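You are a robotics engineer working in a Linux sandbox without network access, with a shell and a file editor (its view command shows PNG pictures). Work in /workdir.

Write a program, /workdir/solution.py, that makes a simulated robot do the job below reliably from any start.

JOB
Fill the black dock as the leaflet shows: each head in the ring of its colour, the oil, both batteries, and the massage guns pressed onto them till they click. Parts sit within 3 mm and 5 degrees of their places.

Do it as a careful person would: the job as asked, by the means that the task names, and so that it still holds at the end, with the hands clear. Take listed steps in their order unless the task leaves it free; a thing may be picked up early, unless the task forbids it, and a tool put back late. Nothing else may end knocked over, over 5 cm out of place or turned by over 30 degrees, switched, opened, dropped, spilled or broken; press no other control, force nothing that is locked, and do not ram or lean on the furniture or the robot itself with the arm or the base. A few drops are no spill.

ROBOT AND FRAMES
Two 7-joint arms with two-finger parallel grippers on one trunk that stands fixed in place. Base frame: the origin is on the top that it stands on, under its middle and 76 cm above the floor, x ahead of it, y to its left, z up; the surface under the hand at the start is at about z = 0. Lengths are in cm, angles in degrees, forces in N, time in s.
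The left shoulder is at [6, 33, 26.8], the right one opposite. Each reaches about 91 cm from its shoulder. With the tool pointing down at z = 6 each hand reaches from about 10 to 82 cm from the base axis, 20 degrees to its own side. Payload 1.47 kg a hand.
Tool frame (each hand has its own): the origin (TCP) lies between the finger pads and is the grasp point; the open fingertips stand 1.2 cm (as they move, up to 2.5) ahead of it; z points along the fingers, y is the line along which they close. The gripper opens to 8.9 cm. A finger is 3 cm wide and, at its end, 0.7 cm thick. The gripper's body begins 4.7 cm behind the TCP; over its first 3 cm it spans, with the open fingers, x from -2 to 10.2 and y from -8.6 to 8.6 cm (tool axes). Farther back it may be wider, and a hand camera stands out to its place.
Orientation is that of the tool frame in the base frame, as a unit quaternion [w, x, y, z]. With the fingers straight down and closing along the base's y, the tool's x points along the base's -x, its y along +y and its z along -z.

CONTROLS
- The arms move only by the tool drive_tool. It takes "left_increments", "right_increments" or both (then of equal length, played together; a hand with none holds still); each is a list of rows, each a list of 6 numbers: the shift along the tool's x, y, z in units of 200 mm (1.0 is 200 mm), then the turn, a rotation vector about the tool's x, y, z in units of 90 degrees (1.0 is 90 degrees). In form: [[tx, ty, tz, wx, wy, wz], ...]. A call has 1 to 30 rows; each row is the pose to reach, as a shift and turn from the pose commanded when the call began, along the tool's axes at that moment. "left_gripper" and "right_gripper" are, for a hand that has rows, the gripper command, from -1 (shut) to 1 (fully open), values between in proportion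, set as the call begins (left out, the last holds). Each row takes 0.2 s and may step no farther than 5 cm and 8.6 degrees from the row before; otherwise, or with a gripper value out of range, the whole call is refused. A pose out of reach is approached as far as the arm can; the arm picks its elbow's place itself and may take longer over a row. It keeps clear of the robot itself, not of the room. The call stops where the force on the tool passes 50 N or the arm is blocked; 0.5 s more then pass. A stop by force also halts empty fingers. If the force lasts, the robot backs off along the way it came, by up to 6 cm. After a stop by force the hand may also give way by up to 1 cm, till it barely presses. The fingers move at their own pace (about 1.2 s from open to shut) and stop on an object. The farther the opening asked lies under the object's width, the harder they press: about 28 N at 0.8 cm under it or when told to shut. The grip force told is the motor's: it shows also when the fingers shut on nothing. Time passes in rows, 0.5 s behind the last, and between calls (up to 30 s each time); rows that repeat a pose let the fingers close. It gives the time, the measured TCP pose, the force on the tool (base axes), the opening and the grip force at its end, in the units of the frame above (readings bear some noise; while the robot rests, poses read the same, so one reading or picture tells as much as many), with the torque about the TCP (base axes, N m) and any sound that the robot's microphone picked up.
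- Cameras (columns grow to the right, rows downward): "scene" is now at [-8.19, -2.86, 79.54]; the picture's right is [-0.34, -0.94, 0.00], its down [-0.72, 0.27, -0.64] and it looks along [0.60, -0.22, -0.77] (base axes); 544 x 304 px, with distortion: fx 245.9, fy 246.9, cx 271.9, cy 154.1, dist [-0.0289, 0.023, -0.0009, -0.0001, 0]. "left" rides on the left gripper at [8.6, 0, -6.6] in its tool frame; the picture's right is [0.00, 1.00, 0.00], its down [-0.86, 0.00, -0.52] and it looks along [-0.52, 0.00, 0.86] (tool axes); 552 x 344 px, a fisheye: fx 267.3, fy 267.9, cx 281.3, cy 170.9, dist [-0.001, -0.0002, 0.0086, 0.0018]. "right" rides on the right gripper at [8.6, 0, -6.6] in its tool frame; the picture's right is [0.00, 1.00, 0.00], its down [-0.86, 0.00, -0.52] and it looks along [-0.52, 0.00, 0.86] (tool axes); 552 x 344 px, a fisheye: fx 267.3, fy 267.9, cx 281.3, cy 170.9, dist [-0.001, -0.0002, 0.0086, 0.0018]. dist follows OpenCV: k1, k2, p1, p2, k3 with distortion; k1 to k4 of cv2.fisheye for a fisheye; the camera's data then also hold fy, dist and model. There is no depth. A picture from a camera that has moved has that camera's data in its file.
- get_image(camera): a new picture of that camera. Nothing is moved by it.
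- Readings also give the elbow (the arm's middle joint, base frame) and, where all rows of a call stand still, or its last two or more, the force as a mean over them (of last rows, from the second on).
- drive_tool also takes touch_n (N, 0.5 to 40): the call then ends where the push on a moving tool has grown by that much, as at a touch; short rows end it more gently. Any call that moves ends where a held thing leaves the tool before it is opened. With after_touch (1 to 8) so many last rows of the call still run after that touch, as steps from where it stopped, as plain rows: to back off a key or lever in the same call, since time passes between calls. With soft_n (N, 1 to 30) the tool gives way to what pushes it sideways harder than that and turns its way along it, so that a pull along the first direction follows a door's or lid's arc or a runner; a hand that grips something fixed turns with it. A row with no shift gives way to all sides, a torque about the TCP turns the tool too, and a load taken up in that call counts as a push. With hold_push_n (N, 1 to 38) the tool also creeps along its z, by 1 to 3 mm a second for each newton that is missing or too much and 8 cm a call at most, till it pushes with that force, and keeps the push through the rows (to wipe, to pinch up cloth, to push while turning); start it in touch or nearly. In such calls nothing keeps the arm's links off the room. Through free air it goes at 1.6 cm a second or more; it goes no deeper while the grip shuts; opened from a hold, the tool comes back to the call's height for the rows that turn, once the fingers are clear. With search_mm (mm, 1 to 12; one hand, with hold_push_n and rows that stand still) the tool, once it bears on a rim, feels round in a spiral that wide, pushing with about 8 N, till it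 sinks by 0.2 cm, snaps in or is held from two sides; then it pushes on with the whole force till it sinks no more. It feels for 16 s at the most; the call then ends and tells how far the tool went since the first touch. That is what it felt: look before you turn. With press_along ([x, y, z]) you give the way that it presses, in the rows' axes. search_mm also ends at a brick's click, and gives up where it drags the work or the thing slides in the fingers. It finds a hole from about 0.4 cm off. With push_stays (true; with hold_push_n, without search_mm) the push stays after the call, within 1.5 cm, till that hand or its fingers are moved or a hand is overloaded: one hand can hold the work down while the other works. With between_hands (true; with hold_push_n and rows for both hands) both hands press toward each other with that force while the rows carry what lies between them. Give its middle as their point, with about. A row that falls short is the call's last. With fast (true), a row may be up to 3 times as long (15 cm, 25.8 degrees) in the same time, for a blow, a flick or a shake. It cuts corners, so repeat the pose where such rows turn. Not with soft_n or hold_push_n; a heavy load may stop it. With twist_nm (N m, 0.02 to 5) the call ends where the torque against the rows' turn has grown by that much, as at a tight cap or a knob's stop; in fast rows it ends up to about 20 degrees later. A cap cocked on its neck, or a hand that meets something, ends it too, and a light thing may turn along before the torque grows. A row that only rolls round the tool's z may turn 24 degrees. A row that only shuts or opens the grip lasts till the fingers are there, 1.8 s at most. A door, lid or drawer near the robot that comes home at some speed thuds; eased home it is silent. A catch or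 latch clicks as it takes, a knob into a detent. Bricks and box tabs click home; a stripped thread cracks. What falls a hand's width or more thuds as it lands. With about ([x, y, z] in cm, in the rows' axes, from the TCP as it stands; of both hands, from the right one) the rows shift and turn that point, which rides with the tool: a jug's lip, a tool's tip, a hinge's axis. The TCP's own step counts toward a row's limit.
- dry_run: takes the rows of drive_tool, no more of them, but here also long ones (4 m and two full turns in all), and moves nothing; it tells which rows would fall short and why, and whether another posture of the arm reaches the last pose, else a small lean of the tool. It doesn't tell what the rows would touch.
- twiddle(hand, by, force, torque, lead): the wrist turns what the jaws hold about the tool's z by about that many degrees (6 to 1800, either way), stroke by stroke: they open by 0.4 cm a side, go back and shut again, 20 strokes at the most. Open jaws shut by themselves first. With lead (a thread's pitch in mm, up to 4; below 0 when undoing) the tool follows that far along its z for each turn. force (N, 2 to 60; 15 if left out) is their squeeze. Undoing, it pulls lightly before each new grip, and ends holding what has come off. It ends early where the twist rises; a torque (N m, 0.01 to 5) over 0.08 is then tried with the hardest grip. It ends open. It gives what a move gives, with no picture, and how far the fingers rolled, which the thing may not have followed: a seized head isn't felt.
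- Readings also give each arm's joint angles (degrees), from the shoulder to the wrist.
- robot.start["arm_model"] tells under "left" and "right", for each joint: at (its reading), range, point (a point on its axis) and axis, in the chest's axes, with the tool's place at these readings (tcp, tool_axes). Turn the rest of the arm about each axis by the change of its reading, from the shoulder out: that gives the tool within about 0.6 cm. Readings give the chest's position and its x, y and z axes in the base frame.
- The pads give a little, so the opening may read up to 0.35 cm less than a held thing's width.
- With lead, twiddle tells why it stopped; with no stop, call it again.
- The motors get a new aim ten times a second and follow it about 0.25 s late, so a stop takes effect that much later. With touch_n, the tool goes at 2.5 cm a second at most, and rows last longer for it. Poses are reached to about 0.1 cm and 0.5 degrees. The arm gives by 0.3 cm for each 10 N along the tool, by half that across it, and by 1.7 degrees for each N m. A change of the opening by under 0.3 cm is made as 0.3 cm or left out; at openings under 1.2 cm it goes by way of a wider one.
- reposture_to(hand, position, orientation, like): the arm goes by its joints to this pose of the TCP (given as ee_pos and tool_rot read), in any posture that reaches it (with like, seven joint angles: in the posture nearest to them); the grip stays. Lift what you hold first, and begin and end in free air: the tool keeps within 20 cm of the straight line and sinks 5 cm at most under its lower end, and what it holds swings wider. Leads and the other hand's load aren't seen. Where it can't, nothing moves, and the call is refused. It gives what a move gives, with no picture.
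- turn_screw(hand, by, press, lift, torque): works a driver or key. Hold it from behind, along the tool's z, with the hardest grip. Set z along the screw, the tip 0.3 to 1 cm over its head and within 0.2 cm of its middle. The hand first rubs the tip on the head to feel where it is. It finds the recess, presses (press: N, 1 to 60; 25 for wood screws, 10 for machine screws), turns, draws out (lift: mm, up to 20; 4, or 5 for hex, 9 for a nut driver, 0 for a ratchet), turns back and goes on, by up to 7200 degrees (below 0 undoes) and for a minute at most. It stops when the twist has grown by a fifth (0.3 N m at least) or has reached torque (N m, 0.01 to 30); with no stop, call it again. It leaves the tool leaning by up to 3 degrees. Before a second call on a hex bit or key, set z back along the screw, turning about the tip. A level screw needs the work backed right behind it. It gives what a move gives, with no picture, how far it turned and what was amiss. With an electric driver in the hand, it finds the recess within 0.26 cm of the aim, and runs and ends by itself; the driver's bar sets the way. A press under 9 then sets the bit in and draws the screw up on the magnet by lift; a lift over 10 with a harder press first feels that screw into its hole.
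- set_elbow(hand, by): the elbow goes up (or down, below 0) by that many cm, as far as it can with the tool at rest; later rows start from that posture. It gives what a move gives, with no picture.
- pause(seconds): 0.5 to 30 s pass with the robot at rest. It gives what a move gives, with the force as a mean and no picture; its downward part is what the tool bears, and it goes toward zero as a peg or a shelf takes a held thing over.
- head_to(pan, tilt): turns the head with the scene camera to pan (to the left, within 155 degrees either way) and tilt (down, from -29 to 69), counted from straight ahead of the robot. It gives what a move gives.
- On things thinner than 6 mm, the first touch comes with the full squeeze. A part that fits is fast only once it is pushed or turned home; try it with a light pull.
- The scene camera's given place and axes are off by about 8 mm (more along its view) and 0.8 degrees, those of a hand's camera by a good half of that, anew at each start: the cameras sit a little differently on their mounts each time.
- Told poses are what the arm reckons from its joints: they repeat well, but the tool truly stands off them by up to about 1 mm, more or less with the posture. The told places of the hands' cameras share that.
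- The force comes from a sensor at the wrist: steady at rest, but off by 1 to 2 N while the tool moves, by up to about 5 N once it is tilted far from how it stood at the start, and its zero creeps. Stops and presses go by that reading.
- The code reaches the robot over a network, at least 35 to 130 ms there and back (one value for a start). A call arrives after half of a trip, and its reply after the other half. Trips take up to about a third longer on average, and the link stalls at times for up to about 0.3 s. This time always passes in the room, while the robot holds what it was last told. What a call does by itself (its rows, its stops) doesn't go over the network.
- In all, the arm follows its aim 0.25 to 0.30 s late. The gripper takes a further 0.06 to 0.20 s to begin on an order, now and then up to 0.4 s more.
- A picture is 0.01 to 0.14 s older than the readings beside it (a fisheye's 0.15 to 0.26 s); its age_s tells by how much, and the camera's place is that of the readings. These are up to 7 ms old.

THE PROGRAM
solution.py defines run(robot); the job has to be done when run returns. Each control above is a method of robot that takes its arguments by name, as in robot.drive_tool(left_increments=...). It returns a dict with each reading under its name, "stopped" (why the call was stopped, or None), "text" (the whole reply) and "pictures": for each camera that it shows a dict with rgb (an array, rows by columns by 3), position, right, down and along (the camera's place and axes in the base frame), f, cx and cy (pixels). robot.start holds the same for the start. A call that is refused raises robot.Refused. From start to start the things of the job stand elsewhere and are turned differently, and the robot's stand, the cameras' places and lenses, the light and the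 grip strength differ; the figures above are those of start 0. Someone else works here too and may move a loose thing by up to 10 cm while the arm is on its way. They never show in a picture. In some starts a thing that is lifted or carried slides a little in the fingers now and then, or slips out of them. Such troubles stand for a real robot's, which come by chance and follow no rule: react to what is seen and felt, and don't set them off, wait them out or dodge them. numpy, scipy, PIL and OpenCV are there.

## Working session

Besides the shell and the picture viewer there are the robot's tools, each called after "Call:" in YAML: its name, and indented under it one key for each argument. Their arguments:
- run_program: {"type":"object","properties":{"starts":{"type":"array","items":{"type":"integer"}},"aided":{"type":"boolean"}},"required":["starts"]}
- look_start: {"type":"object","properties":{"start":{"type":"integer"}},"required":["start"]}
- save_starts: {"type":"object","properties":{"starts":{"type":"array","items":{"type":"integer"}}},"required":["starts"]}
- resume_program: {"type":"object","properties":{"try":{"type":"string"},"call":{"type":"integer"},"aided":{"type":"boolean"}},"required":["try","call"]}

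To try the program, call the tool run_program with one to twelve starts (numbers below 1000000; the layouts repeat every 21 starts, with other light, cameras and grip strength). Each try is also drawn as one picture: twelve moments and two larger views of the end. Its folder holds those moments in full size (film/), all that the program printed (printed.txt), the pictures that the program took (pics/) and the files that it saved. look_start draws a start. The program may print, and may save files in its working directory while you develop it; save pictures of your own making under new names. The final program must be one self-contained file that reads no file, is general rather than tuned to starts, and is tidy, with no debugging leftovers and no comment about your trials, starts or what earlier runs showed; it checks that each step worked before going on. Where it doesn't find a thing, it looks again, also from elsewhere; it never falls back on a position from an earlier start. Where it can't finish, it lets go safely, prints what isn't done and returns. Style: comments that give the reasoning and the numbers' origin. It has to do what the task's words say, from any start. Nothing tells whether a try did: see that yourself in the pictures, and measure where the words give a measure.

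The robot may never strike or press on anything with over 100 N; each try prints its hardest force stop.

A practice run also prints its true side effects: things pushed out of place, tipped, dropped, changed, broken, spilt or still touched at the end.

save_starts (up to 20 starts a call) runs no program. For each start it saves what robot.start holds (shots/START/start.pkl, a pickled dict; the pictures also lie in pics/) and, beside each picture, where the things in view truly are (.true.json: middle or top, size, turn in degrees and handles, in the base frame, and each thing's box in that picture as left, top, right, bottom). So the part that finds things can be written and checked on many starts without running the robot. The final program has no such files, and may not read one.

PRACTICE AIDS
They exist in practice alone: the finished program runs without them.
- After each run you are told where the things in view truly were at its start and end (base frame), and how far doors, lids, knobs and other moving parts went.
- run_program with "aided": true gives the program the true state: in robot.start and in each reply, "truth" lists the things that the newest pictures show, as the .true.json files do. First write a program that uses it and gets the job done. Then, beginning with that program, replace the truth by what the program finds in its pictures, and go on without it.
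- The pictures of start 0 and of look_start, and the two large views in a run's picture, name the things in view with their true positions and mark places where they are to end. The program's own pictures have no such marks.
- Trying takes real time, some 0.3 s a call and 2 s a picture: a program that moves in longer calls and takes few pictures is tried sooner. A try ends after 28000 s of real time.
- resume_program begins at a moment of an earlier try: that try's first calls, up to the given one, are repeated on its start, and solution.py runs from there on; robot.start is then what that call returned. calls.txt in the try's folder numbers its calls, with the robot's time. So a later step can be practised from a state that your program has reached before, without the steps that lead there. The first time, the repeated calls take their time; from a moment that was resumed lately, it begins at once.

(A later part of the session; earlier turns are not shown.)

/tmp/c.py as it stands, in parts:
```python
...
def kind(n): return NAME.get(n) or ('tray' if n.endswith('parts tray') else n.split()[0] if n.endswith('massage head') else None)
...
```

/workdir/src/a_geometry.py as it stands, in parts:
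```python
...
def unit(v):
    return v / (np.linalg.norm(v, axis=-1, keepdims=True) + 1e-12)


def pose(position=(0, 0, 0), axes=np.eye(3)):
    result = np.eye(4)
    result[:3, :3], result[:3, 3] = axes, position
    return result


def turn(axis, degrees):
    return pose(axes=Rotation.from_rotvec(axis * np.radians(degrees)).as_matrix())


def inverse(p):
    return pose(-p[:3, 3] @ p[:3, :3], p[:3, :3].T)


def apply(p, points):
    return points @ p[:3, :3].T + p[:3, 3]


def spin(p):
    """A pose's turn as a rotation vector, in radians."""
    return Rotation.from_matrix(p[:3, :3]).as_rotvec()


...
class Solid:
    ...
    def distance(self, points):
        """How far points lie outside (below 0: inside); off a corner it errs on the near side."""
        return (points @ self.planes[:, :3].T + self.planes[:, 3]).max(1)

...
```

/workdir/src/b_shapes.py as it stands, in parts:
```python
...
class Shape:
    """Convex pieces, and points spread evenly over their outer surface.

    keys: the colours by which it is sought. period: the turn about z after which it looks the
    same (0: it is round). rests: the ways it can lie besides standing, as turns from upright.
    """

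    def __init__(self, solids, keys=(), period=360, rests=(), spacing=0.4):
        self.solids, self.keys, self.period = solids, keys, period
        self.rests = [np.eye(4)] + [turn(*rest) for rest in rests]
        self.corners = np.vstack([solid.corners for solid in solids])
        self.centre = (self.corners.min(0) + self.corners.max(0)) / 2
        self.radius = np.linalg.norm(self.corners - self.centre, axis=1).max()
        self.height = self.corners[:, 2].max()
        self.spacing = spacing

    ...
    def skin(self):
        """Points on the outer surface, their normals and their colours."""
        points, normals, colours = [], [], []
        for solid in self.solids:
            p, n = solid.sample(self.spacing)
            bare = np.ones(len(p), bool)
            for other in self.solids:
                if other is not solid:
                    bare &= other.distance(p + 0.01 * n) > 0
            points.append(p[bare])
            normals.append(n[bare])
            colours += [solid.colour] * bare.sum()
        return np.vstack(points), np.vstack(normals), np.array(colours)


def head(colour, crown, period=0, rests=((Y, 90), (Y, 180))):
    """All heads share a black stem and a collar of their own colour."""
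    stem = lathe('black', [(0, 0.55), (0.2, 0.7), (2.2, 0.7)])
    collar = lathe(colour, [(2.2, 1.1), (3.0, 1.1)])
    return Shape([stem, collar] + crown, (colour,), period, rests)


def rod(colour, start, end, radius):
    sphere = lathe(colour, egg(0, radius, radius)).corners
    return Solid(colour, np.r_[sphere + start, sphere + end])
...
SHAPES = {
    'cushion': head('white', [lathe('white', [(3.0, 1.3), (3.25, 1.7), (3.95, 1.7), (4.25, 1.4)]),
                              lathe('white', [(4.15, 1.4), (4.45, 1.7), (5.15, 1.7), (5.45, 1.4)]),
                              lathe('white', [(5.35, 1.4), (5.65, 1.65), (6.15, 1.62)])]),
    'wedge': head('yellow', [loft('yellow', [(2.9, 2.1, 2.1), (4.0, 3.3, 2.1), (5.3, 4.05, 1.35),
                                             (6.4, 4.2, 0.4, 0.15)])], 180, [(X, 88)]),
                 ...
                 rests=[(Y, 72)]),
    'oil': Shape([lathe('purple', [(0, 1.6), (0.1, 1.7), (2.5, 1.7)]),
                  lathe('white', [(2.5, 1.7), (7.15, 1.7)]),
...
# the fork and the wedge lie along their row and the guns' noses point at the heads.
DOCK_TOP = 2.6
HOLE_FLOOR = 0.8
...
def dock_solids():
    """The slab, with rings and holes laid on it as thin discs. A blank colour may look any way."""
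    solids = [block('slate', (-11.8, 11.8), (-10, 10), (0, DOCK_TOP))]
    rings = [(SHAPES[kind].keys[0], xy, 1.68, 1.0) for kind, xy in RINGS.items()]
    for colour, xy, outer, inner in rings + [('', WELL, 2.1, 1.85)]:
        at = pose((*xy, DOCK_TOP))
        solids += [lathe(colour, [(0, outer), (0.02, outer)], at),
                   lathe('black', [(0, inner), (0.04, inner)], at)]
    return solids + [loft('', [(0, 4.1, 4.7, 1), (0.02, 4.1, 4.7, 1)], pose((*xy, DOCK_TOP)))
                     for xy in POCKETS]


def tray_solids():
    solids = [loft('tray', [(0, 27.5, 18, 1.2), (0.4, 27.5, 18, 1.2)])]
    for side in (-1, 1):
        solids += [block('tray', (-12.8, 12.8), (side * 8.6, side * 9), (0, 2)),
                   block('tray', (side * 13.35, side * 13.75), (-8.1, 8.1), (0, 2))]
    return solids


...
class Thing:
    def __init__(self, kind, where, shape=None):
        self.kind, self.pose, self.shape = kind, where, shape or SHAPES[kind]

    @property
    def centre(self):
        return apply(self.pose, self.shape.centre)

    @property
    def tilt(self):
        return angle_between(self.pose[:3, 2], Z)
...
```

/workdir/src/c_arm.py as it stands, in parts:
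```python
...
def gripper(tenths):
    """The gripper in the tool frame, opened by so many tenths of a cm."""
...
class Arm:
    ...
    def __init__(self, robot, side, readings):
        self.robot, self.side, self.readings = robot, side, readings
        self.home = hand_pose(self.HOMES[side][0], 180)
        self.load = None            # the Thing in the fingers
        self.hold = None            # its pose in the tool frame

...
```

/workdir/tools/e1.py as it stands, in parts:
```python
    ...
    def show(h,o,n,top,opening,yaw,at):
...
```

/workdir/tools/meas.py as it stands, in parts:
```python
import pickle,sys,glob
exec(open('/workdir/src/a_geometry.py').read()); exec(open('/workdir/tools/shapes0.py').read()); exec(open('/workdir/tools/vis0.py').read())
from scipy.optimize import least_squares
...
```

```bash
cd /workdir; cat > src/d_vision.py <<'E'


# ---------------------------------------------------------------------------------------------
# Seeing with the hand cameras. Colours tell roughly where a thing is; fitting its outline to the
# picture's edges then places it to a few tenths of a millimetre.
# ---------------------------------------------------------------------------------------------

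# Hue from, hue to and least saturation of the bright colours. The table's wood has a hue of
# about 38 and a saturation under 0.5.
HUES = {'red': (-20, 12, 0.4), 'orange': (12, 36, 0.62), 'yellow': (36, 70, 0.58),
        'green': (95, 156, 0.3), 'teal': (156, 198, 0.28), 'blue': (200, 245, 0.36),
        'purple': (248, 315, 0.24)}
LABELS = ['unseen', 'wood', 'black', 'dark', 'light', 'white', *HUES]
# How well each label of a pixel goes with a thing's colour, in light and in shade.
LOOKS = {'black': {'black': 1, 'dark': 0.6}, 'slate': {'dark': 1, 'black': 0.8, 'light': 0.3},
         'grey': {'light': 1, 'white': 1, 'dark': 1}, 'tray': {'light': 1, 'white': 1, 'dark': 0.7},
         'steel': {'light': 1, 'white': 1, 'dark': 1, 'black': 1, 'wood': 0.5},
         'white': {'white': 1, 'light': 0.8, 'dark': 0.3},
         'paper': {'light': 1, 'white': 1, 'dark': 0.7, 'black': 0.5},
         **{colour: {colour: 1} for colour in HUES}}
MATCH = {colour: np.array([looks.get(label, 0) for label in LABELS]) for colour, looks in LOOKS.items()}
LIT_WOOD = np.array([1.0, 0.89, 0.69])      # the table's colour where the grey trays look grey
TABLE = ((20, -95), (76, 45))               # the part of the table that the arms can work on
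FIELD = 295                                 # pixels from the centre: beyond is the fisheye's rim


def balanced(picture):
    """The picture freed of its camera's cast and exposure, with the lit wood as the reference."""
    rgb = picture.astype(np.float32) / 255
    hue, saturation, value = cv2.split(cv2.cvtColor(rgb, cv2.COLOR_RGB2HSV))
    wood = rgb[(abs(hue - 40) < 20) & (abs(saturation - 0.38) < 0.22) & (value > 0.2)]
    if len(wood) < 2000:
        return rgb / 0.55
    lit = np.median(wood[wood[:, 0] >= np.percentile(wood[:, 0], 60)], axis=0)
    return rgb * (LIT_WOOD / lit).astype(np.float32)


def label_pixels(rgb):
    hue, saturation, value = cv2.split(cv2.cvtColor(cv2.GaussianBlur(rgb, (0, 0), 0.7),
                                                    cv2.COLOR_RGB2HSV))
    # A white part is hardly lighter than a tray, so it is told by outshining what lies round it.
    around = cv2.medianBlur(np.clip(value * 150, 0, 255).astype(np.uint8), 81) / 150
    tests = {colour: ((hue - low) % 360 < high - low) & (saturation > least) & (value > 0.16)
             for colour, (low, high, least) in HUES.items()}
    tests.update(black=value < 0.3, wood=(abs(hue - 38) < 25) & (saturation > 0.21),
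                 dark=value < 0.6, white=value > 1.14 * around)
    return np.select(list(tests.values()), [LABELS.index(name) for name in tests],
                     LABELS.index('light'))


class View:
    """A picture from a hand's camera, with what that hand hides in it."""

    def __init__(self, picture, arm):
        self.arm, self.tool = arm, arm.tool
        self.rgb = balanced(picture['rgb'])
        self.labels = label_pixels(self.rgb)
        axes = Rotation.from_matrix(np.array([picture[k] for k in ('right', 'down', 'along')]).T)
        self.told = pose(picture['position'], axes.as_matrix())
        self.focal = np.array([picture['f'], picture['fy']])
        self.middle = np.array([picture['cx'], picture['cy']])
        self.lens = np.array(picture['dist'], float)
        self.blockers = [Thing('fingers', arm.tool, gripper(round(arm.opening * 10))[0])]
        if arm.load:
            self.blockers.append(Thing(arm.load.kind, arm.tool @ arm.hold))

    @property
    def camera(self):
        return self.told @ self.arm.mount

    @property
    def eye(self):
        return self.camera[:3, 3]

    def project(self, points):
        local = apply(inverse(self.camera), points)
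        off_axis = np.hypot(local[..., 0], local[..., 1]) + 1e-9
        angle = np.arctan2(off_axis, local[..., 2])
        bent = angle * np.polyval([*self.lens[::-1], 1], angle * angle)
        return local[..., :2] * (bent / off_axis)[..., None] * self.focal + self.middle

    def rays(self, pixels):
        flat = (pixels - self.middle) / self.focal
        bent = np.linalg.norm(flat, axis=1, keepdims=True)
        angle = bent / np.polyval([*self.lens[::-1], 1], bent * bent)
        return np.c_[unit(flat) * np.sin(angle), np.cos(angle)] @ self.camera[:3, :3].T

    def shows(self, pixels):
        # The gripper's body fills the lowest rows.
        height, width = self.labels.shape
        return ((pixels > 5).all(-1) & (pixels < (width - 6, height - 20)).all(-1)
                & (np.linalg.norm(pixels - self.middle, axis=-1) < FIELD))

    def labels_at(self, points):
        pixels = self.project(points)
        shown = self.shows(pixels)
        x, y = np.moveaxis(np.where(shown[..., None], pixels + 0.5, 0).astype(int), -1, 0)
        return self.labels[y, x] * shown

    def cast(self, points, things):
        """Where the line of sight to each point first meets a thing: distance, solid, colour."""
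        rays = unit(points - self.eye)
        depth = np.full(len(rays), np.inf)
        solids = np.full(len(rays), None)
        for thing in things:
            to_centre = thing.centre - self.eye
            near = np.flatnonzero(to_centre @ to_centre - (rays @ to_centre) ** 2
                                  < thing.shape.radius ** 2)
            if len(near):
                eye, local = apply(inverse(thing.pose), self.eye), rays[near] @ thing.pose[:3, :3]
                for solid in thing.shape.solids:
                    entry = solid.entry(eye, local)
                    nearer = entry < depth[near]
                    depth[near[nearer]], solids[near[nearer]] = entry[nearer], solid
        return depth, solids, np.array([s.colour if s else 'nothing' for s in solids], object)

    def scene_for(self, thing, scene):
        hand = self.blockers[:1] if thing is self.arm.load else self.blockers
        return [thing] + hand + [other for other in scene if other is not thing]

    def outline(self, thing, scene):
        """Points where the thing's visible colours end, the outward normals there, the colours."""
        eye = apply(inverse(thing.pose), self.eye)
        points, normals, owners = [], [], []
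        for solid in thing.shape.solids:
            sight = unit(solid.centre - eye)
            across = unit(np.cross(sight, (0.3, 0.5, 0.8)))
            rays = solid.corners - eye
            flat = (rays @ np.c_[across, np.cross(sight, across)]
                    / np.maximum(rays @ sight, 1e-3)[:, None])
            starts = solid.corners[cv2.convexHull(flat.astype(np.float32), returnPoints=False)[:, 0]]
            ends = np.roll(starts, -1, 0)
            planes = np.cross(unit(starts - eye), unit(ends - eye))
            lengths = np.linalg.norm(planes, axis=1) * self.focal[0]
            total = np.cumsum(lengths)
            at = np.arange(0, total[-1], max(2.5, total[-1] / 130))
            side = np.searchsorted(total, at, 'right')
            part = ((total[side] - at) / lengths[side])[:, None]
            points.append(starts[side] * part + ends[side] * (1 - part))
            normals.append(unit(planes[side]) * -np.sign(planes[side] @ sight)[:, None])
            owners += [solid] * len(side)
        points = apply(thing.pose, np.vstack(points))
        normals, owners = np.vstack(normals) @ thing.pose[:3, :3].T, np.array(owners)
        shown = self.shows(self.project(points))
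        points, normals, owners = points[shown], normals[shown], owners[shown]
        pixel = normals * np.linalg.norm(points - self.eye, axis=1, keepdims=True) / self.focal[0]
        _, solids, colours = self.cast(np.r_[points - 0.7 * pixel, points + 2 * pixel],
                                       self.scene_for(thing, scene))
        inside, outside = np.split(colours, 2)
        keep = ((solids[:len(points)] == owners) & (inside != outside) & (outside != 'robot')
                & (inside != '') & (outside != ''))
        return points[keep], normals[keep], inside[keep]

    def edges(self, points, normals, colours, reach):
        """Seeks an edge along each normal, within reach pixels, that has the colour on its inside.

        Returns its offset in pixels, its strength, and the pixels that a cm makes there.
        """
        pixels = self.project(points)
        outward = (self.project(points + 0.01 * normals) - pixels) / 0.01
        scale = np.linalg.norm(outward, axis=1)
        outward /= scale[:, None]
        offsets = np.arange(-reach - 2.25, reach + 2.3, 0.5)
        line = pixels[:, None] + outward[:, None] * offsets[:, None]
        sideways = outward[:, None, ::-1] * (1, -1)
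        profile = sum(cv2.remap(self.rgb, (line + k * sideways).astype(np.float32), None,
                                cv2.INTER_CUBIC) for k in (-1, 0, 1)) / 3
        strength = np.linalg.norm(profile[:, 3:] - profile[:, :-3], axis=2)
        labels = cv2.remap(self.labels.astype(np.uint8), line.astype(np.float32), None,
                           cv2.INTER_NEAREST)
        inside = np.take_along_axis(np.array([MATCH[colour] for colour in colours]), labels, 1)
        offsets = offsets[:-3] + 0.75
        behind = inside[:, np.maximum(np.arange(len(offsets)) - 2, 0)]
        merit = strength * (0.25 + behind) * np.exp(-0.8 * (offsets / reach) ** 2)
        rows, best = np.arange(len(points)), merit.argmax(1)
        for _ in range(3):
            best = np.clip(best, 1, len(offsets) - 2)
            before, peak, after = (strength[rows, best + k] for k in (-1, 0, 1))
            found = offsets[best] + 0.5 * np.clip(
                0.5 * (before - after) / np.minimum(before - 2 * peak + after, -1e-6), -1, 1)
            best = best + (after > peak) - (before > peak).astype(int)
        return found, peak, scale


def nudge(change):
    return pose(change[:3], Rotation.from_rotvec(change[3:]).as_matrix())


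class Belief:
    """Where a thing is expected, and how far it may be off: cm and degrees along the given axes."""

    def __init__(self, thing, shifts, turns, axes=np.eye(3), centre=None):
        self.thing, self.expected = thing, thing.pose
        self.pivot = thing.shape.centre if centre is None else centre
        self.weights = np.kron(np.eye(2), axes.T) / np.r_[shifts, np.radians(turns)][:, None]

    def error(self):
        return np.r_[apply(self.thing.pose, self.pivot) - apply(self.expected, self.pivot),
                     spin(self.thing.pose @ inverse(self.expected))]


def sliding(thing):
    return Belief(thing, (2, 2, 0.02), (0.1, 0.1, 15))


def tumbled(thing):
    return Belief(thing, (2, 2, 1), (15, 15, 15))


# The hands' cameras sit some 0.4 cm and 0.5 degrees off their told places.
MOUNT_WEIGHTS = np.diag(1 / np.r_[[0.4] * 3, np.radians([0.5] * 3)])
EDGE_NOISE = 1.0    # pixels; well above one point's scatter, as neighbours share their errors


def fit(beliefs, views, scene, reaches=(8, 5, 3, 2), calibrate=None):
    """Moves things till their outlines lie on the pictures' edges (Gauss-Newton).

    calibrate: an arm whose camera's mount is fitted along with them.
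    """
    size = 6 * len(beliefs) + 6
    for reach in reaches:
        slopes, offsets, weights = [np.zeros((0, size))], [[]], [[]]
        priors, errors = np.eye(size), np.zeros(size)
        for i, belief in enumerate(beliefs):
            own = slice(6 * i, 6 * i + 6)
            priors[own, own], errors[own] = belief.weights, belief.error()
            pivot = apply(belief.thing.pose, belief.pivot)
            for view in views:
                points, normals, colours = view.outline(belief.thing, scene)
                if len(points) == 0:
                    continue
                offset, strength, scale = view.edges(points, normals, colours, reach)
                slope = np.zeros((len(points), size))
                slope[:, own] = np.c_[normals, np.cross(points - pivot, normals)]
                if view.arm is calibrate:
                    axes = view.camera[:3, :3]
                    slope[:, -6:] = -np.c_[normals @ axes, np.cross(points - view.eye, normals) @ axes]
                slopes.append(slope * scale[:, None])
                offsets.append(offset)
                weights.append(np.clip(strength / 0.2, 0, 1) ** 2 / EDGE_NOISE ** 2)
        if calibrate:
            priors[-6:, -6:] = MOUNT_WEIGHTS
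            errors[-6:] = np.r_[calibrate.mount[:3, 3], spin(calibrate.mount)]
        slopes, offsets, weights = np.vstack(slopes), np.hstack(offsets), np.hstack(weights)
        stiffness, change = priors.T @ priors, np.zeros(size)
        for width in np.geomspace(reach, max(reach / 6, 0.5), 6):
            trust = slopes.T * weights / (1 + ((offsets - slopes @ change) / width) ** 2)
            change = np.linalg.solve(trust @ slopes + stiffness, trust @ offsets - stiffness @ errors)
        for belief, step in zip(beliefs, change.reshape(-1, 6)):
            pivot = pose(apply(belief.thing.pose, belief.pivot))
            belief.thing.move_to(pivot @ nudge(step) @ inverse(pivot) @ belief.thing.pose)
        if calibrate:
            calibrate.mount = calibrate.mount @ nudge(change[-6:])


def judge(thing, views, scene):
    """How well the pictures bear a thing out (0 to 1), and the share of it that they best show."""
    points, normals, colours = thing.shape.marks
    points, normals = apply(thing.pose, points), normals @ thing.pose[:3, :3].T
    matches, hits, shown = [], [], 0
    for view in views:
        facing = np.sum(normals * unit(view.eye - points), 1) > 0.3
        labels = view.labels_at(points)
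        depth = view.cast(points, view.scene_for(thing, scene))[0]
        seen = facing & (labels > 0) & (depth > np.linalg.norm(points - view.eye, axis=1) - 0.1)
        shown = max(shown, seen.sum() / max(facing.sum(), 1))
        matches += [MATCH[colour][label] for colour, label in zip(colours[seen], labels[seen])]
        outline = view.outline(thing, scene)
        if len(outline[0]):
            offset, strength, scale = view.edges(*outline, 3)
            hits += list((abs(offset) < 0.7 + 0.04 * scale) & (strength > 0.07))
    if not matches or not hits:
        return 0, 0
    return np.mean(matches) * np.mean(hits), shown


def colour_scores(shape, poses, views):
    """For many poses at once: do the shape's colours show, and does its key colour end with it?"""
    points, normals, colours = shape.marks
    world = np.einsum('hij,nj->hni', poses[:, :3, :3], points) + poses[:, None, :3, 3]
    outward = np.einsum('hij,nj->hni', poses[:, :3, :3], normals)
    match = np.array([MATCH[colour] for colour in colours])
    key = colours == shape.key
    gain, spill, seen, rims = np.zeros((4, len(poses)))
    for view in views:
        facing = np.einsum('hni,hi->hn', outward, unit(view.eye - apply_all(poses, shape.centre)))
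        labels = view.labels_at(world)
        weight = np.maximum(facing, 0) * (labels > 0)
        gain += (match[np.arange(len(points)), labels] * weight).sum(1)
        seen += weight.sum(1) + 0.3 * (np.maximum(facing, 0) - weight).sum(1)
        beside = view.labels_at(world[:, key] + 1.5 * shape.spacing * outward[:, key])
        rim = (facing[:, key] < 0.35) & (facing[:, key] > -0.6) & (beside > 0)
        spill += ((MATCH[shape.key][beside] == 1) & rim).sum(1)
        rims += rim.sum(1)
    return gain / (seen + 1e-6) - 0.5 * spill / (rims + 1)


def guesses(shape, rest, view, scene):
    """Poses in which the shape, lying so, would put its key colour on unexplained pixels of it."""
    points, normals, colours = shape.skin
    keyed = (colours == shape.key) & ((normals @ rest[:3, :3].T)[:, 2] > 0.2)
    anchor = apply(rest, (points[keyed] if keyed.any() else points).mean(0))
    height = anchor[2] - apply(rest, shape.corners)[:, 2].min()
    rays = view.rays(np.argwhere(MATCH[shape.key][view.labels] == 1)[:, ::-1])
    rays = rays[rays[:, 2] < -0.3]
    spots = view.eye + rays * (height - view.eye[2]) / rays[:, 2:]
    spots = spots[((spots[:, :2] > TABLE[0]) & (spots[:, :2] < TABLE[1])).all(1)]
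    spots = spots[np.unique(np.round(spots / shape.spacing / 2), axis=0, return_index=True)[1]]
    met = view.cast(spots, view.blockers + scene)[2]
    spots = spots[(met != shape.key) & (met != 'robot')]
    # Parts stand on a tray, on the table or on the dock.
    floors = floor_under(spots, scene) * (shape.radius < 10)
    spots += (spots - view.eye) * (floors / (height - view.eye[2]))[:, None]
    upright = abs(rest[2, 2]) > 0.99
    yaws = np.arange(0, (shape.period if upright else 360) or 1, 15)
    poses = np.array([turn(Z, yaw) @ pose(-anchor) @ rest for yaw in yaws])
    poses = np.repeat(poses[None], len(spots), 0)
    poses[..., :3, 3] += spots[:, None]
    return poses.reshape(-1, 4, 4)
E
python - <<'E'
p='/workdir/src/b_shapes.py'; s=open(p).read()
s=s.replace("keys: the colours by which it is sought.","key: the colour by which it is sought.")
s=s.replace("def __init__(self, solids, keys=(), period","def __init__(self, solids, key=None, period").replace("self.solids, self.keys, self.period = solids, keys, period","self.solids, self.key, self.period = solids, key, period")
for c in ("colour","'purple'","'teal'","'slate'","'tray'","'paper'"): s=s.replace(f"({c},)",c)
s=s.replace(".keys[0]",".key")
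s=s.replace('''        return np.vstack(points), np.vstack(normals), np.array(colours)
''','''        return np.vstack(points), np.vstack(normals), np.array(colours)

    @functools.cached_property
    def marks(self):
        """Some 200 points of the skin, in which small patches of colour count for more."""
        colours = self.skin[2]
        groups = [np.flatnonzero(colours == colour) for colour in sorted(set(colours) - {''})]
        share = 200 / sum(len(group) ** 0.5 for group in groups)
        draw = np.random.default_rng(0)
        keep = np.hstack([draw.permutation(group)[:int(share * len(group) ** 0.5)] for group in groups])
        return [values[keep] for values in self.skin]
''')
s=s.replace('''shape or SHAPES[kind]
''','''shape or SHAPES[kind]
        self.riders = []            # the things that go along when this one is moved

    def move_to(self, where):
        for rider in self.riders:
            rider.pose = where @ inverse(self.pose) @ rider.pose
        self.pose = where
''')
s+='''

def floor_under(points, scene):
    """The height of what a part would stand on at these points."""
    floors = np.zeros(len(points))
    for thing in scene:
        if thing.kind in ('tray', 'dock'):
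            base = thing.shape.solids[0]
            inside = base.distance(apply(inverse(thing.pose), points) * (1, 1, 0) + base.centre) < 0
            floors[inside] = base.corners[:, 2].max()
    return floors
'''
open(p,'w').write(s)
p='/workdir/src/a_geometry.py'; s=open(p).read()
s=s.replace('''def spin(p)''','''def apply_all(poses, point):
    return poses[:, :3, :3] @ point + poses[:, :3, 3]


def spin(p)''')
open(p,'w').write(s)
p='/workdir/src/c_arm.py'; s=open(p).read()
s=s.replace("        self.load = None ","        self.mount = np.eye(4)      # the camera's true pose from its told one\n        self.load = None ")
open(p,'w').write(s)
E
cat > tools/dev.py <<'E'
import pickle,sys,glob,time,os
for f in sorted(glob.glob('/workdir/src/[a-z]_*.py')): exec(compile(open(f).read(),f,'exec'))
np.set_printoptions(precision=2,suppress=True,linewidth=200)
NAME={'massage gun dock':'dock','massage oil bottle':'oil','gun battery':'battery','massage gun':'gun','massage gun dock leaflet':'leaflet'}
def kind_of(n): return NAME.get(n) or ('tray' if n.endswith('parts tray') else n.split()[0] if n.endswith('massage head') else None)
class FakeArm:
    def __init__(s,side): s.side=side; s.mount=np.eye(4); s.load=None
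def load(f,arms):
    d=pickle.load(open(f,'rb')); a=arms[d['side']]; a.tool=d['tool']; a.opening=d['opening']
    a.load=Thing(d['load'],d['tool']@d['hold']) if d.get('load') else None; a.hold=d.get('hold')
    v=View(d['pic'],a); v.d=d; v.name=os.path.basename(f); return v
def true_things(views):
    T={}
    for v in views:
        for t in v.d['truth']:
            k=kind_of(t['name'])
            if k:
                c=SHAPES[k].centre*[1,1,0]+[0,0,t['size'][2]/2]
                th=Thing(k,pose(t['centre'])@turn(Z,t['yaw'])@pose(-c)); th.t=t; T[k,tuple(t['centre'])]=th
    return list(T.values())
def overlay(v,things,s=2,scene=None):
    im=cv2.resize(np.clip(v.rgb[:,:,::-1]*170,0,255).astype(np.uint8),None,fx=s,fy=s,interpolation=cv2.INTER_CUBIC)
    for t in things:
        P=v.outline(t,scene or things)[0]
        for u in (v.project(P)+.5)*s-.5: cv2.circle(im,tuple(np.round(u).astype(int)),0 if s<3 else 1,(255,0,255),-1)
    return im
PAL=np.array([(255,0,255),(90,140,170),(0,0,0),(70,70,70),(160,160,160),(255,255,255),(0,0,255),(0,128,255),(0,255,255),(0,200,0),(180,180,0),(255,60,0),(200,0,140)],np.uint8)
def tile(ims,cols,out='/workdir/v/a.png'):
    h=max(i.shape[0] for i in ims); w=max(i.shape[1] for i in ims); rows=(len(ims)+cols-1)//cols
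    M=np.zeros((rows*h,cols*w,3),np.uint8)
    for k,i in enumerate(ims): M[k//cols*h:k//cols*h+i.shape[0],k%cols*w:k%cols*w+i.shape[1]]=i
    cv2.imwrite(out,M)
def showm(a): return '%s %s'%(a.mount[:3,3],np.degrees(spin(a.mount)))
E
cat > /tmp/t1.py <<'E'
exec(open('/workdir/tools/dev.py').read())
ims=[]
for d in sorted(glob.glob('/workdir/runs/014_*')):
    arms={s:FakeArm(s) for s in('left','right')}
    V={os.path.basename(f)[2:-4]:load(f,arms) for f in sorted(glob.glob(d+'/p_*.pkl'))}
    T=[t for t in true_things(V.values())]; up=[t for t in T if not t.t['tilt']]
    ims+=[PAL[V[k].labels] for k in ('o0','l2')]
    dock=[t for t in T if t.kind=='dock'][0]; t0=time.time()
    B=[Belief(t,(1,1,.5),(.1,.1,15)) for t in up if t.kind not in('leaflet',) and t.centre[1]<-12]
    fit(B,[v for k,v in V.items() if k[0] in 'dro'],up,(12,8,5,3,2,2),arms['right'])
    B2=[Belief(t,(1,1,.5),(.1,.1,15)) for t in up if t.kind not in('leaflet','dock') and t.centre[1]>-12]
    fit(B2,[v for k,v in V.items() if k[0] in 'l'],up,(12,8,5,3,2,2),arms['left'])
    print(d[-8:],showm(arms['right']),showm(arms['left']),round(time.time()-t0,1))
    print('   ',' '.join('%s%s%.2f'%(b.thing.kind[:4],np.round((b.thing.pose-b.expected)[:3,3],2),judge(b.thing,[v for k,v in V.items() if k[0] in ('l' if b in B2 else 'r')],up)[0]) for b in B+B2))
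tile(ims[:9],3)
E
python /tmp/t1.py
```

```text
_start20 [0.03 0.49 0.13] [ 0.16 -0.03  0.18] [-0.03  0.23 -0.14] [-0.25  0.86 -0.69] 1.7
    dock[-0.14  0.08  0.15]0.76 bull[-0.04  0.11 -0.03]0.80 wedg[-0.04  0.17  0.09]0.57 cush[-0.05  0.11 -0.13]0.81 oil[-0.09  0.05 -0.07]0.81 batt[-0.07  0.07 -0.13]0.54 gun[-0.07  0.03 -0.07]0.78 tray[-0.24 -0.06 -1.02]0.64 ball[-0.05 -0.16 -0.12]0.90 flat[-0.07 -0.   -0.16]0.80 fork[-0.09 -0.07 -0.12]0.84 batt[-0.23  0.08 -0.12]0.60 gun[-0.18 -0.03 -0.06]0.84 tray[-0.28 -0.14 -0.9 ]0.79
_start23 [ 0.15 -0.5  -0.31] [ 0.02 -0.27  0.01] [-0.42  0.55 -0.81] [-0.37 -0.01  0.23] 1.5
    dock[ 0.01 -0.06  0.15]0.65 bull[ 0.02 -0.06 -0.  ]0.81 wedg[ 0.02 -0.03  0.1 ]0.66 cush[ 0.07 -0.1  -0.06]0.74 oil[ 0.06 -0.08 -0.04]0.75 batt[ 0.01 -0.11 -0.17]0.48 gun[ 0.03 -0.06 -0.12]0.75 tray[-0.23 -0.28 -0.92]0.73 ball[ 0.03 -0.32  0.09]0.91 flat[ 0.07 -0.15 -0.02]0.79 fork[ 0.03 -0.22  0.04]0.86 batt[ 0.   -0.05 -0.05]0.64 tray[-0.16 -0.29 -0.61]0.69
_start26 [ 0.33 -0.19  0.26] [-0.58  0.13  0.08] [-0.23  0.37 -0.55] [-0.09  0.1   0.63] 1.5
    dock[0.13 0.09 0.13]0.81 bull[ 0.09  0.1  -0.08]0.82 wedg[0.1  0.01 0.03]0.55 cush[ 0.16  0.03 -0.22]0.73 oil[ 0.11  0.02 -0.12]0.75 batt[ 0.08  0.06 -0.14]0.48 gun[ 0.08 -0.04 -0.13]0.81 tray[-0.04 -0.13 -1.13]0.63 ball[-0.04 -0.03  0.04]0.85 flat[0.   0.1  0.06]0.91 fork[0.02 0.03 0.02]0.84 batt[0.04 0.16 0.1 ]0.60 gun[-0.13  0.08  0.16]0.79 tray[-0.08 -0.02 -1.1 ]0.70
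_start35 [-0.31  0.07 -1.09] [0.27 0.16 0.33] [ 0.64 -0.01 -1.03] [-0.01  0.58  0.24] 1.6
    dock[-0.04 -0.    0.16]0.75 bull[-0.05  0.04 -0.03]0.90 wedg[-0.05  0.03 -0.03]0.59 cush[-0.02  0.05 -0.14]0.79 oil[-0.06  0.02 -0.08]0.89 batt[-0.03  0.03 -0.12]0.59 gun[-0.04 -0.01 -0.1 ]0.78 tray[-0.19 -0.14 -1.03]0.74 ball[ 0.16 -0.11  0.05]0.89 flat[ 0.12  0.08 -0.01]0.78 fork[0.21 0.   0.04]0.81 batt[-0.    0.15  0.03]0.59 tray[-0.01 -0.16 -0.66]0.67
_start39 [-0.3  -0.12  0.14] [ 0.38 -0.12 -0.04] [ 0.27  0.44 -1.16] [-0.34 -0.01 -0.33] 1.7
    dock[ 0.07 -0.05  0.06]0.80 bull[ 0.06 -0.02 -0.13]0.82 wedg[ 0.01 -0.07 -0.11]0.53 cush[ 0.08 -0.05 -0.24]0.81 oil[ 0.05 -0.04 -0.2 ]0.75 batt[-0.01 -0.08 -0.22]0.57 gun[ 0.1  -0.07 -0.2 ]0.83 tray[-0.16 -0.24 -1.2 ]0.56 ball[ 0.31 -0.02  0.02]0.89 flat[ 0.27  0.28 -0.03]0.72 fork[0.3  0.14 0.04]0.81 batt[ 0.11  0.41 -0.01]0.47 gun[0.12 0.04 0.07]0.76 tray[ 0.18  0.17 -0.79]0.81
4_start7 [-0.2  -0.06 -0.41] [-0.45 -0.    0.03] [-0.11  0.16 -0.06] [-0.19  0.31 -0.38] 1.6
    dock[0.05 0.04 0.16]0.76 bull[ 0.14 -0.05 -0.04]0.82 wedg[ 0.14 -0.02 -0.03]0.66 cush[ 0.1   0.02 -0.16]0.73 oil[ 0.07 -0.02 -0.08]0.78 batt[ 0.13 -0.05 -0.14]0.56 gun[ 0.03 -0.08 -0.11]0.79 tray[ 0.11 -0.14 -1.21]0.63 ball[ 0.19 -0.01  0.14]0.92 flat[0.11 0.17 0.11]0.80 fork[0.05 0.11 0.18]0.84 batt[0.01 0.17 0.09]0.55 gun[0.04 0.03 0.15]0.80 tray[ 0.22 -0.05 -0.55]0.79
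```

View /workdir/v/a.png

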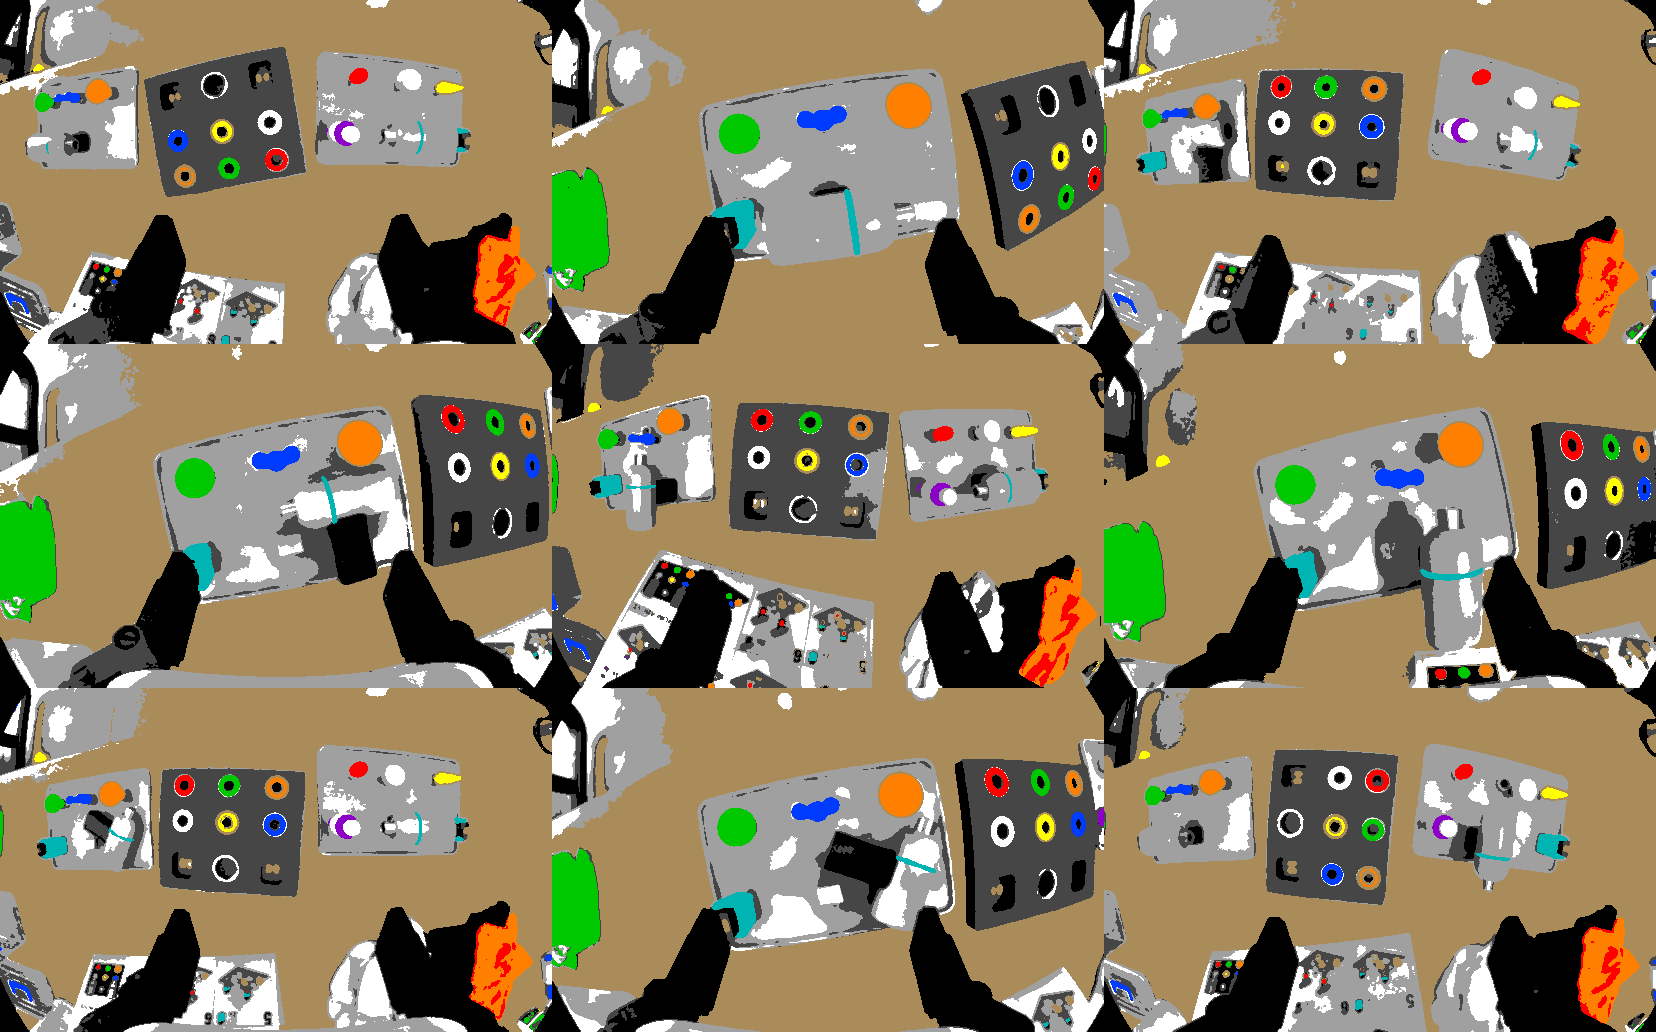

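```bash
cd /workdir; sed -i 's/^DOCK_TOP = 2.6/DOCK_TOP = 2.8/; s/(side \* 8.6, side \* 9), (0, 2))/(side * 8.6, side * 9), (0, 1))/; s/(-8.1, 8.1), (0, 2))/(-8.1, 8.1), (0, 1))/' src/b_shapes.py
cat >> tools/dev.py <<'E'
def crop(v,t,scene,s=5,n=330):
    im=overlay(v,[t],s,scene); c=((v.project(t.centre)+.5)*s).astype(int); im=cv2.copyMakeBorder(im,n,n,n,n,0)
    c=np.clip(c,0,np.array(v.labels.shape[::-1])*s)
    return im[c[1]+n//2:c[1]+n//2+n,c[0]+n//2:c[0]+n//2+n]
E
cat > /tmp/t1.py <<'E'
exec(open('/workdir/tools/dev.py').read())
ims=[]
for d in sorted(glob.glob('/workdir/runs/014_*')):
    arms={s:FakeArm(s) for s in('left','right')}
    V={os.path.basename(f)[2:-4]:load(f,arms) for f in sorted(glob.glob(d+'/p_*.pkl'))}
    T=[t for t in true_things(V.values())]; up=[t for t in T if not t.t['tilt']]
    t0=time.time()
    B=[Belief(t,(1,1,.005 if t.kind=='dock' else .5),(.1,.1,15)) for t in up if t.kind not in('leaflet',) and t.centre[1]<-12]
    fit(B,[v for k,v in V.items() if k[0] in 'dro'],up,(12,8,5,3,2,2),arms['right'])
    B2=[Belief(t,(1,1,.5 if t.kind=='tray' else .02),(.1,.1,15)) for t in up if t.kind not in('leaflet','dock') and t.centre[1]>-12]
    fit(B2,[v for k,v in V.items() if k[0] in 'l'],up,(12,8,5,3,2,2),arms['left'])
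    print(d[-8:],showm(arms['right']),showm(arms['left']),round(time.time()-t0,1))
    print('   ',' '.join('%s%s%.2f'%(b.thing.kind[:4],np.round((b.thing.pose-b.expected)[:3,3],2),judge(b.thing,[v for k,v in V.items() if k[0] in ('l' if b in B2 else 'r')],up)[0]) for b in B+B2))
    if d.endswith('26'):
        for b in B:
            if b.thing.kind in('wedge','battery','cushion','gun'): ims+=[crop(V[k],b.thing,up,2 if b.thing.kind=='gun' else 4) for k in('r0','r1','r2','d3')]
tile(ims,4)
E
python /tmp/t1.py
```

```text
_start20 [0.03 0.5  0.09] [ 0.16 -0.03  0.19] [-0.04  0.27 -0.21] [-0.23  0.87 -0.7 ] 1.7
    dock[-0.14  0.08 -0.  ]0.72 bull[-0.04  0.1   0.01]0.82 wedg[-0.05  0.19  0.14]0.57 cush[-0.06  0.11 -0.09]0.79 oil[-0.1   0.05 -0.03]0.81 batt[-0.08  0.07 -0.09]0.54 gun[-0.07  0.03 -0.03]0.78 tray[-0.25 -0.08  0.01]0.66 ball[-0.06 -0.16 -0.01]0.90 flat[-0.09 -0.01 -0.01]0.80 fork[-0.1  -0.07 -0.01]0.85 batt[-0.23  0.08 -0.01]0.57 gun[-0.19 -0.03  0.01]0.84 tray[-0.28 -0.14  0.15]0.79
_start23 [ 0.17 -0.47 -0.36] [ 0.05 -0.29  0.02] [-0.41  0.54 -0.8 ] [-0.38 -0.03  0.28] 1.5
    dock[ 0.01 -0.06 -0.  ]0.63 bull[ 0.02 -0.06  0.05]0.81 wedg[ 0.01 -0.04  0.13]0.65 cush[ 0.06 -0.1  -0.02]0.76 oil[ 0.06 -0.08 -0.  ]0.75 batt[-0.   -0.11 -0.15]0.48 gun[ 0.03 -0.06 -0.08]0.74 tray[-0.22 -0.24  0.1 ]0.75 ball[ 0.04 -0.33  0.02]0.92 flat[ 0.08 -0.16 -0.01]0.79 fork[ 0.03 -0.23  0.  ]0.87 batt[ 0.02 -0.06 -0.01]0.64 tray[-0.16 -0.29  0.37]0.65
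_start26 [ 0.33 -0.17  0.21] [-0.58  0.14  0.09] [-0.2   0.36 -0.43] [-0.06  0.07  0.75] 1.5
    dock[ 0.12  0.09 -0.  ]0.79 bull[ 0.08  0.1  -0.03]0.82 wedg[0.08 0.   0.07]0.54 cush[ 0.15  0.03 -0.17]0.73 oil[ 0.1   0.02 -0.07]0.76 batt[ 0.07  0.06 -0.09]0.47 gun[ 0.07 -0.04 -0.07]0.80 tray[-0.05 -0.16 -0.07]0.57 ball[-0.05 -0.04 -0.  ]0.84 flat[ 0.02  0.06 -0.  ]0.91 fork[ 0.03  0.02 -0.  ]0.84 batt[0.07 0.14 0.  ]0.61 gun[-0.14  0.05  0.01]0.79 tray[-0.07 -0.04 -0.22]0.71
_start35 [-0.3   0.08 -1.12] [0.28 0.15 0.33] [ 0.71 -0.03 -1.12] [-0.04  0.43  0.39] 1.6
    dock[-0.05 -0.   -0.  ]0.75 bull[-0.05  0.04 -0.  ]0.90 wedg[-0.05  0.03 -0.01]0.59 cush[-0.02  0.05 -0.11]0.79 oil[-0.06  0.02 -0.04]0.89 batt[-0.03  0.03 -0.09]0.59 gun[-0.04 -0.01 -0.07]0.78 tray[-0.19 -0.14  0.  ]0.73 ball[ 0.16 -0.16  0.01]0.90 flat[ 0.16  0.09 -0.  ]0.79 fork[ 0.23 -0.01  0.  ]0.81 batt[ 0.02  0.2  -0.  ]0.59 tray[ 0.01 -0.07  0.32]0.63
_start39 [-0.3  -0.07  0.03] [ 0.39 -0.12 -0.03] [ 0.27  0.42 -1.13] [-0.35 -0.   -0.33] 1.7
    dock[ 0.07 -0.05 -0.01]0.77 bull[ 0.06 -0.01 -0.01]0.83 wedg[ 0.01 -0.06  0.  ]0.56 cush[ 0.07 -0.06 -0.13]0.82 oil[ 0.05 -0.04 -0.08]0.78 batt[-0.03 -0.09 -0.11]0.57 gun[ 0.08 -0.07 -0.08]0.83 tray[-0.15 -0.23 -0.14]0.60 ball[ 0.31 -0.02 -0.  ]0.88 flat[ 0.26  0.27 -0.01]0.71 fork[0.3  0.14 0.  ]0.81 batt[ 0.11  0.4  -0.01]0.48 gun[0.12 0.04 0.02]0.76 tray[0.19 0.17 0.18]0.83
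4_start7 [-0.2  -0.06 -0.44] [-0.47  0.01  0.04] [-0.13  0.19  0.1 ] [-0.04  0.33 -0.43] 1.6
    dock[ 0.05  0.04 -0.  ]0.73 bull[ 0.14 -0.05 -0.  ]0.81 wedg[ 0.13 -0.02  0.01]0.64 cush[ 0.1   0.02 -0.12]0.73 oil[ 0.06 -0.02 -0.04]0.79 batt[ 0.12 -0.06 -0.11]0.58 gun[ 0.02 -0.08 -0.08]0.79 tray[ 0.06 -0.17 -0.09]0.64 ball[0.21 0.01 0.  ]0.91 flat[ 0.11  0.16 -0.  ]0.81 fork[0.06 0.12 0.01]0.83 batt[ 0.03  0.13 -0.01]0.55 gun[0.06 0.04 0.02]0.81 tray[ 0.15 -0.05  0.23]0.73
```

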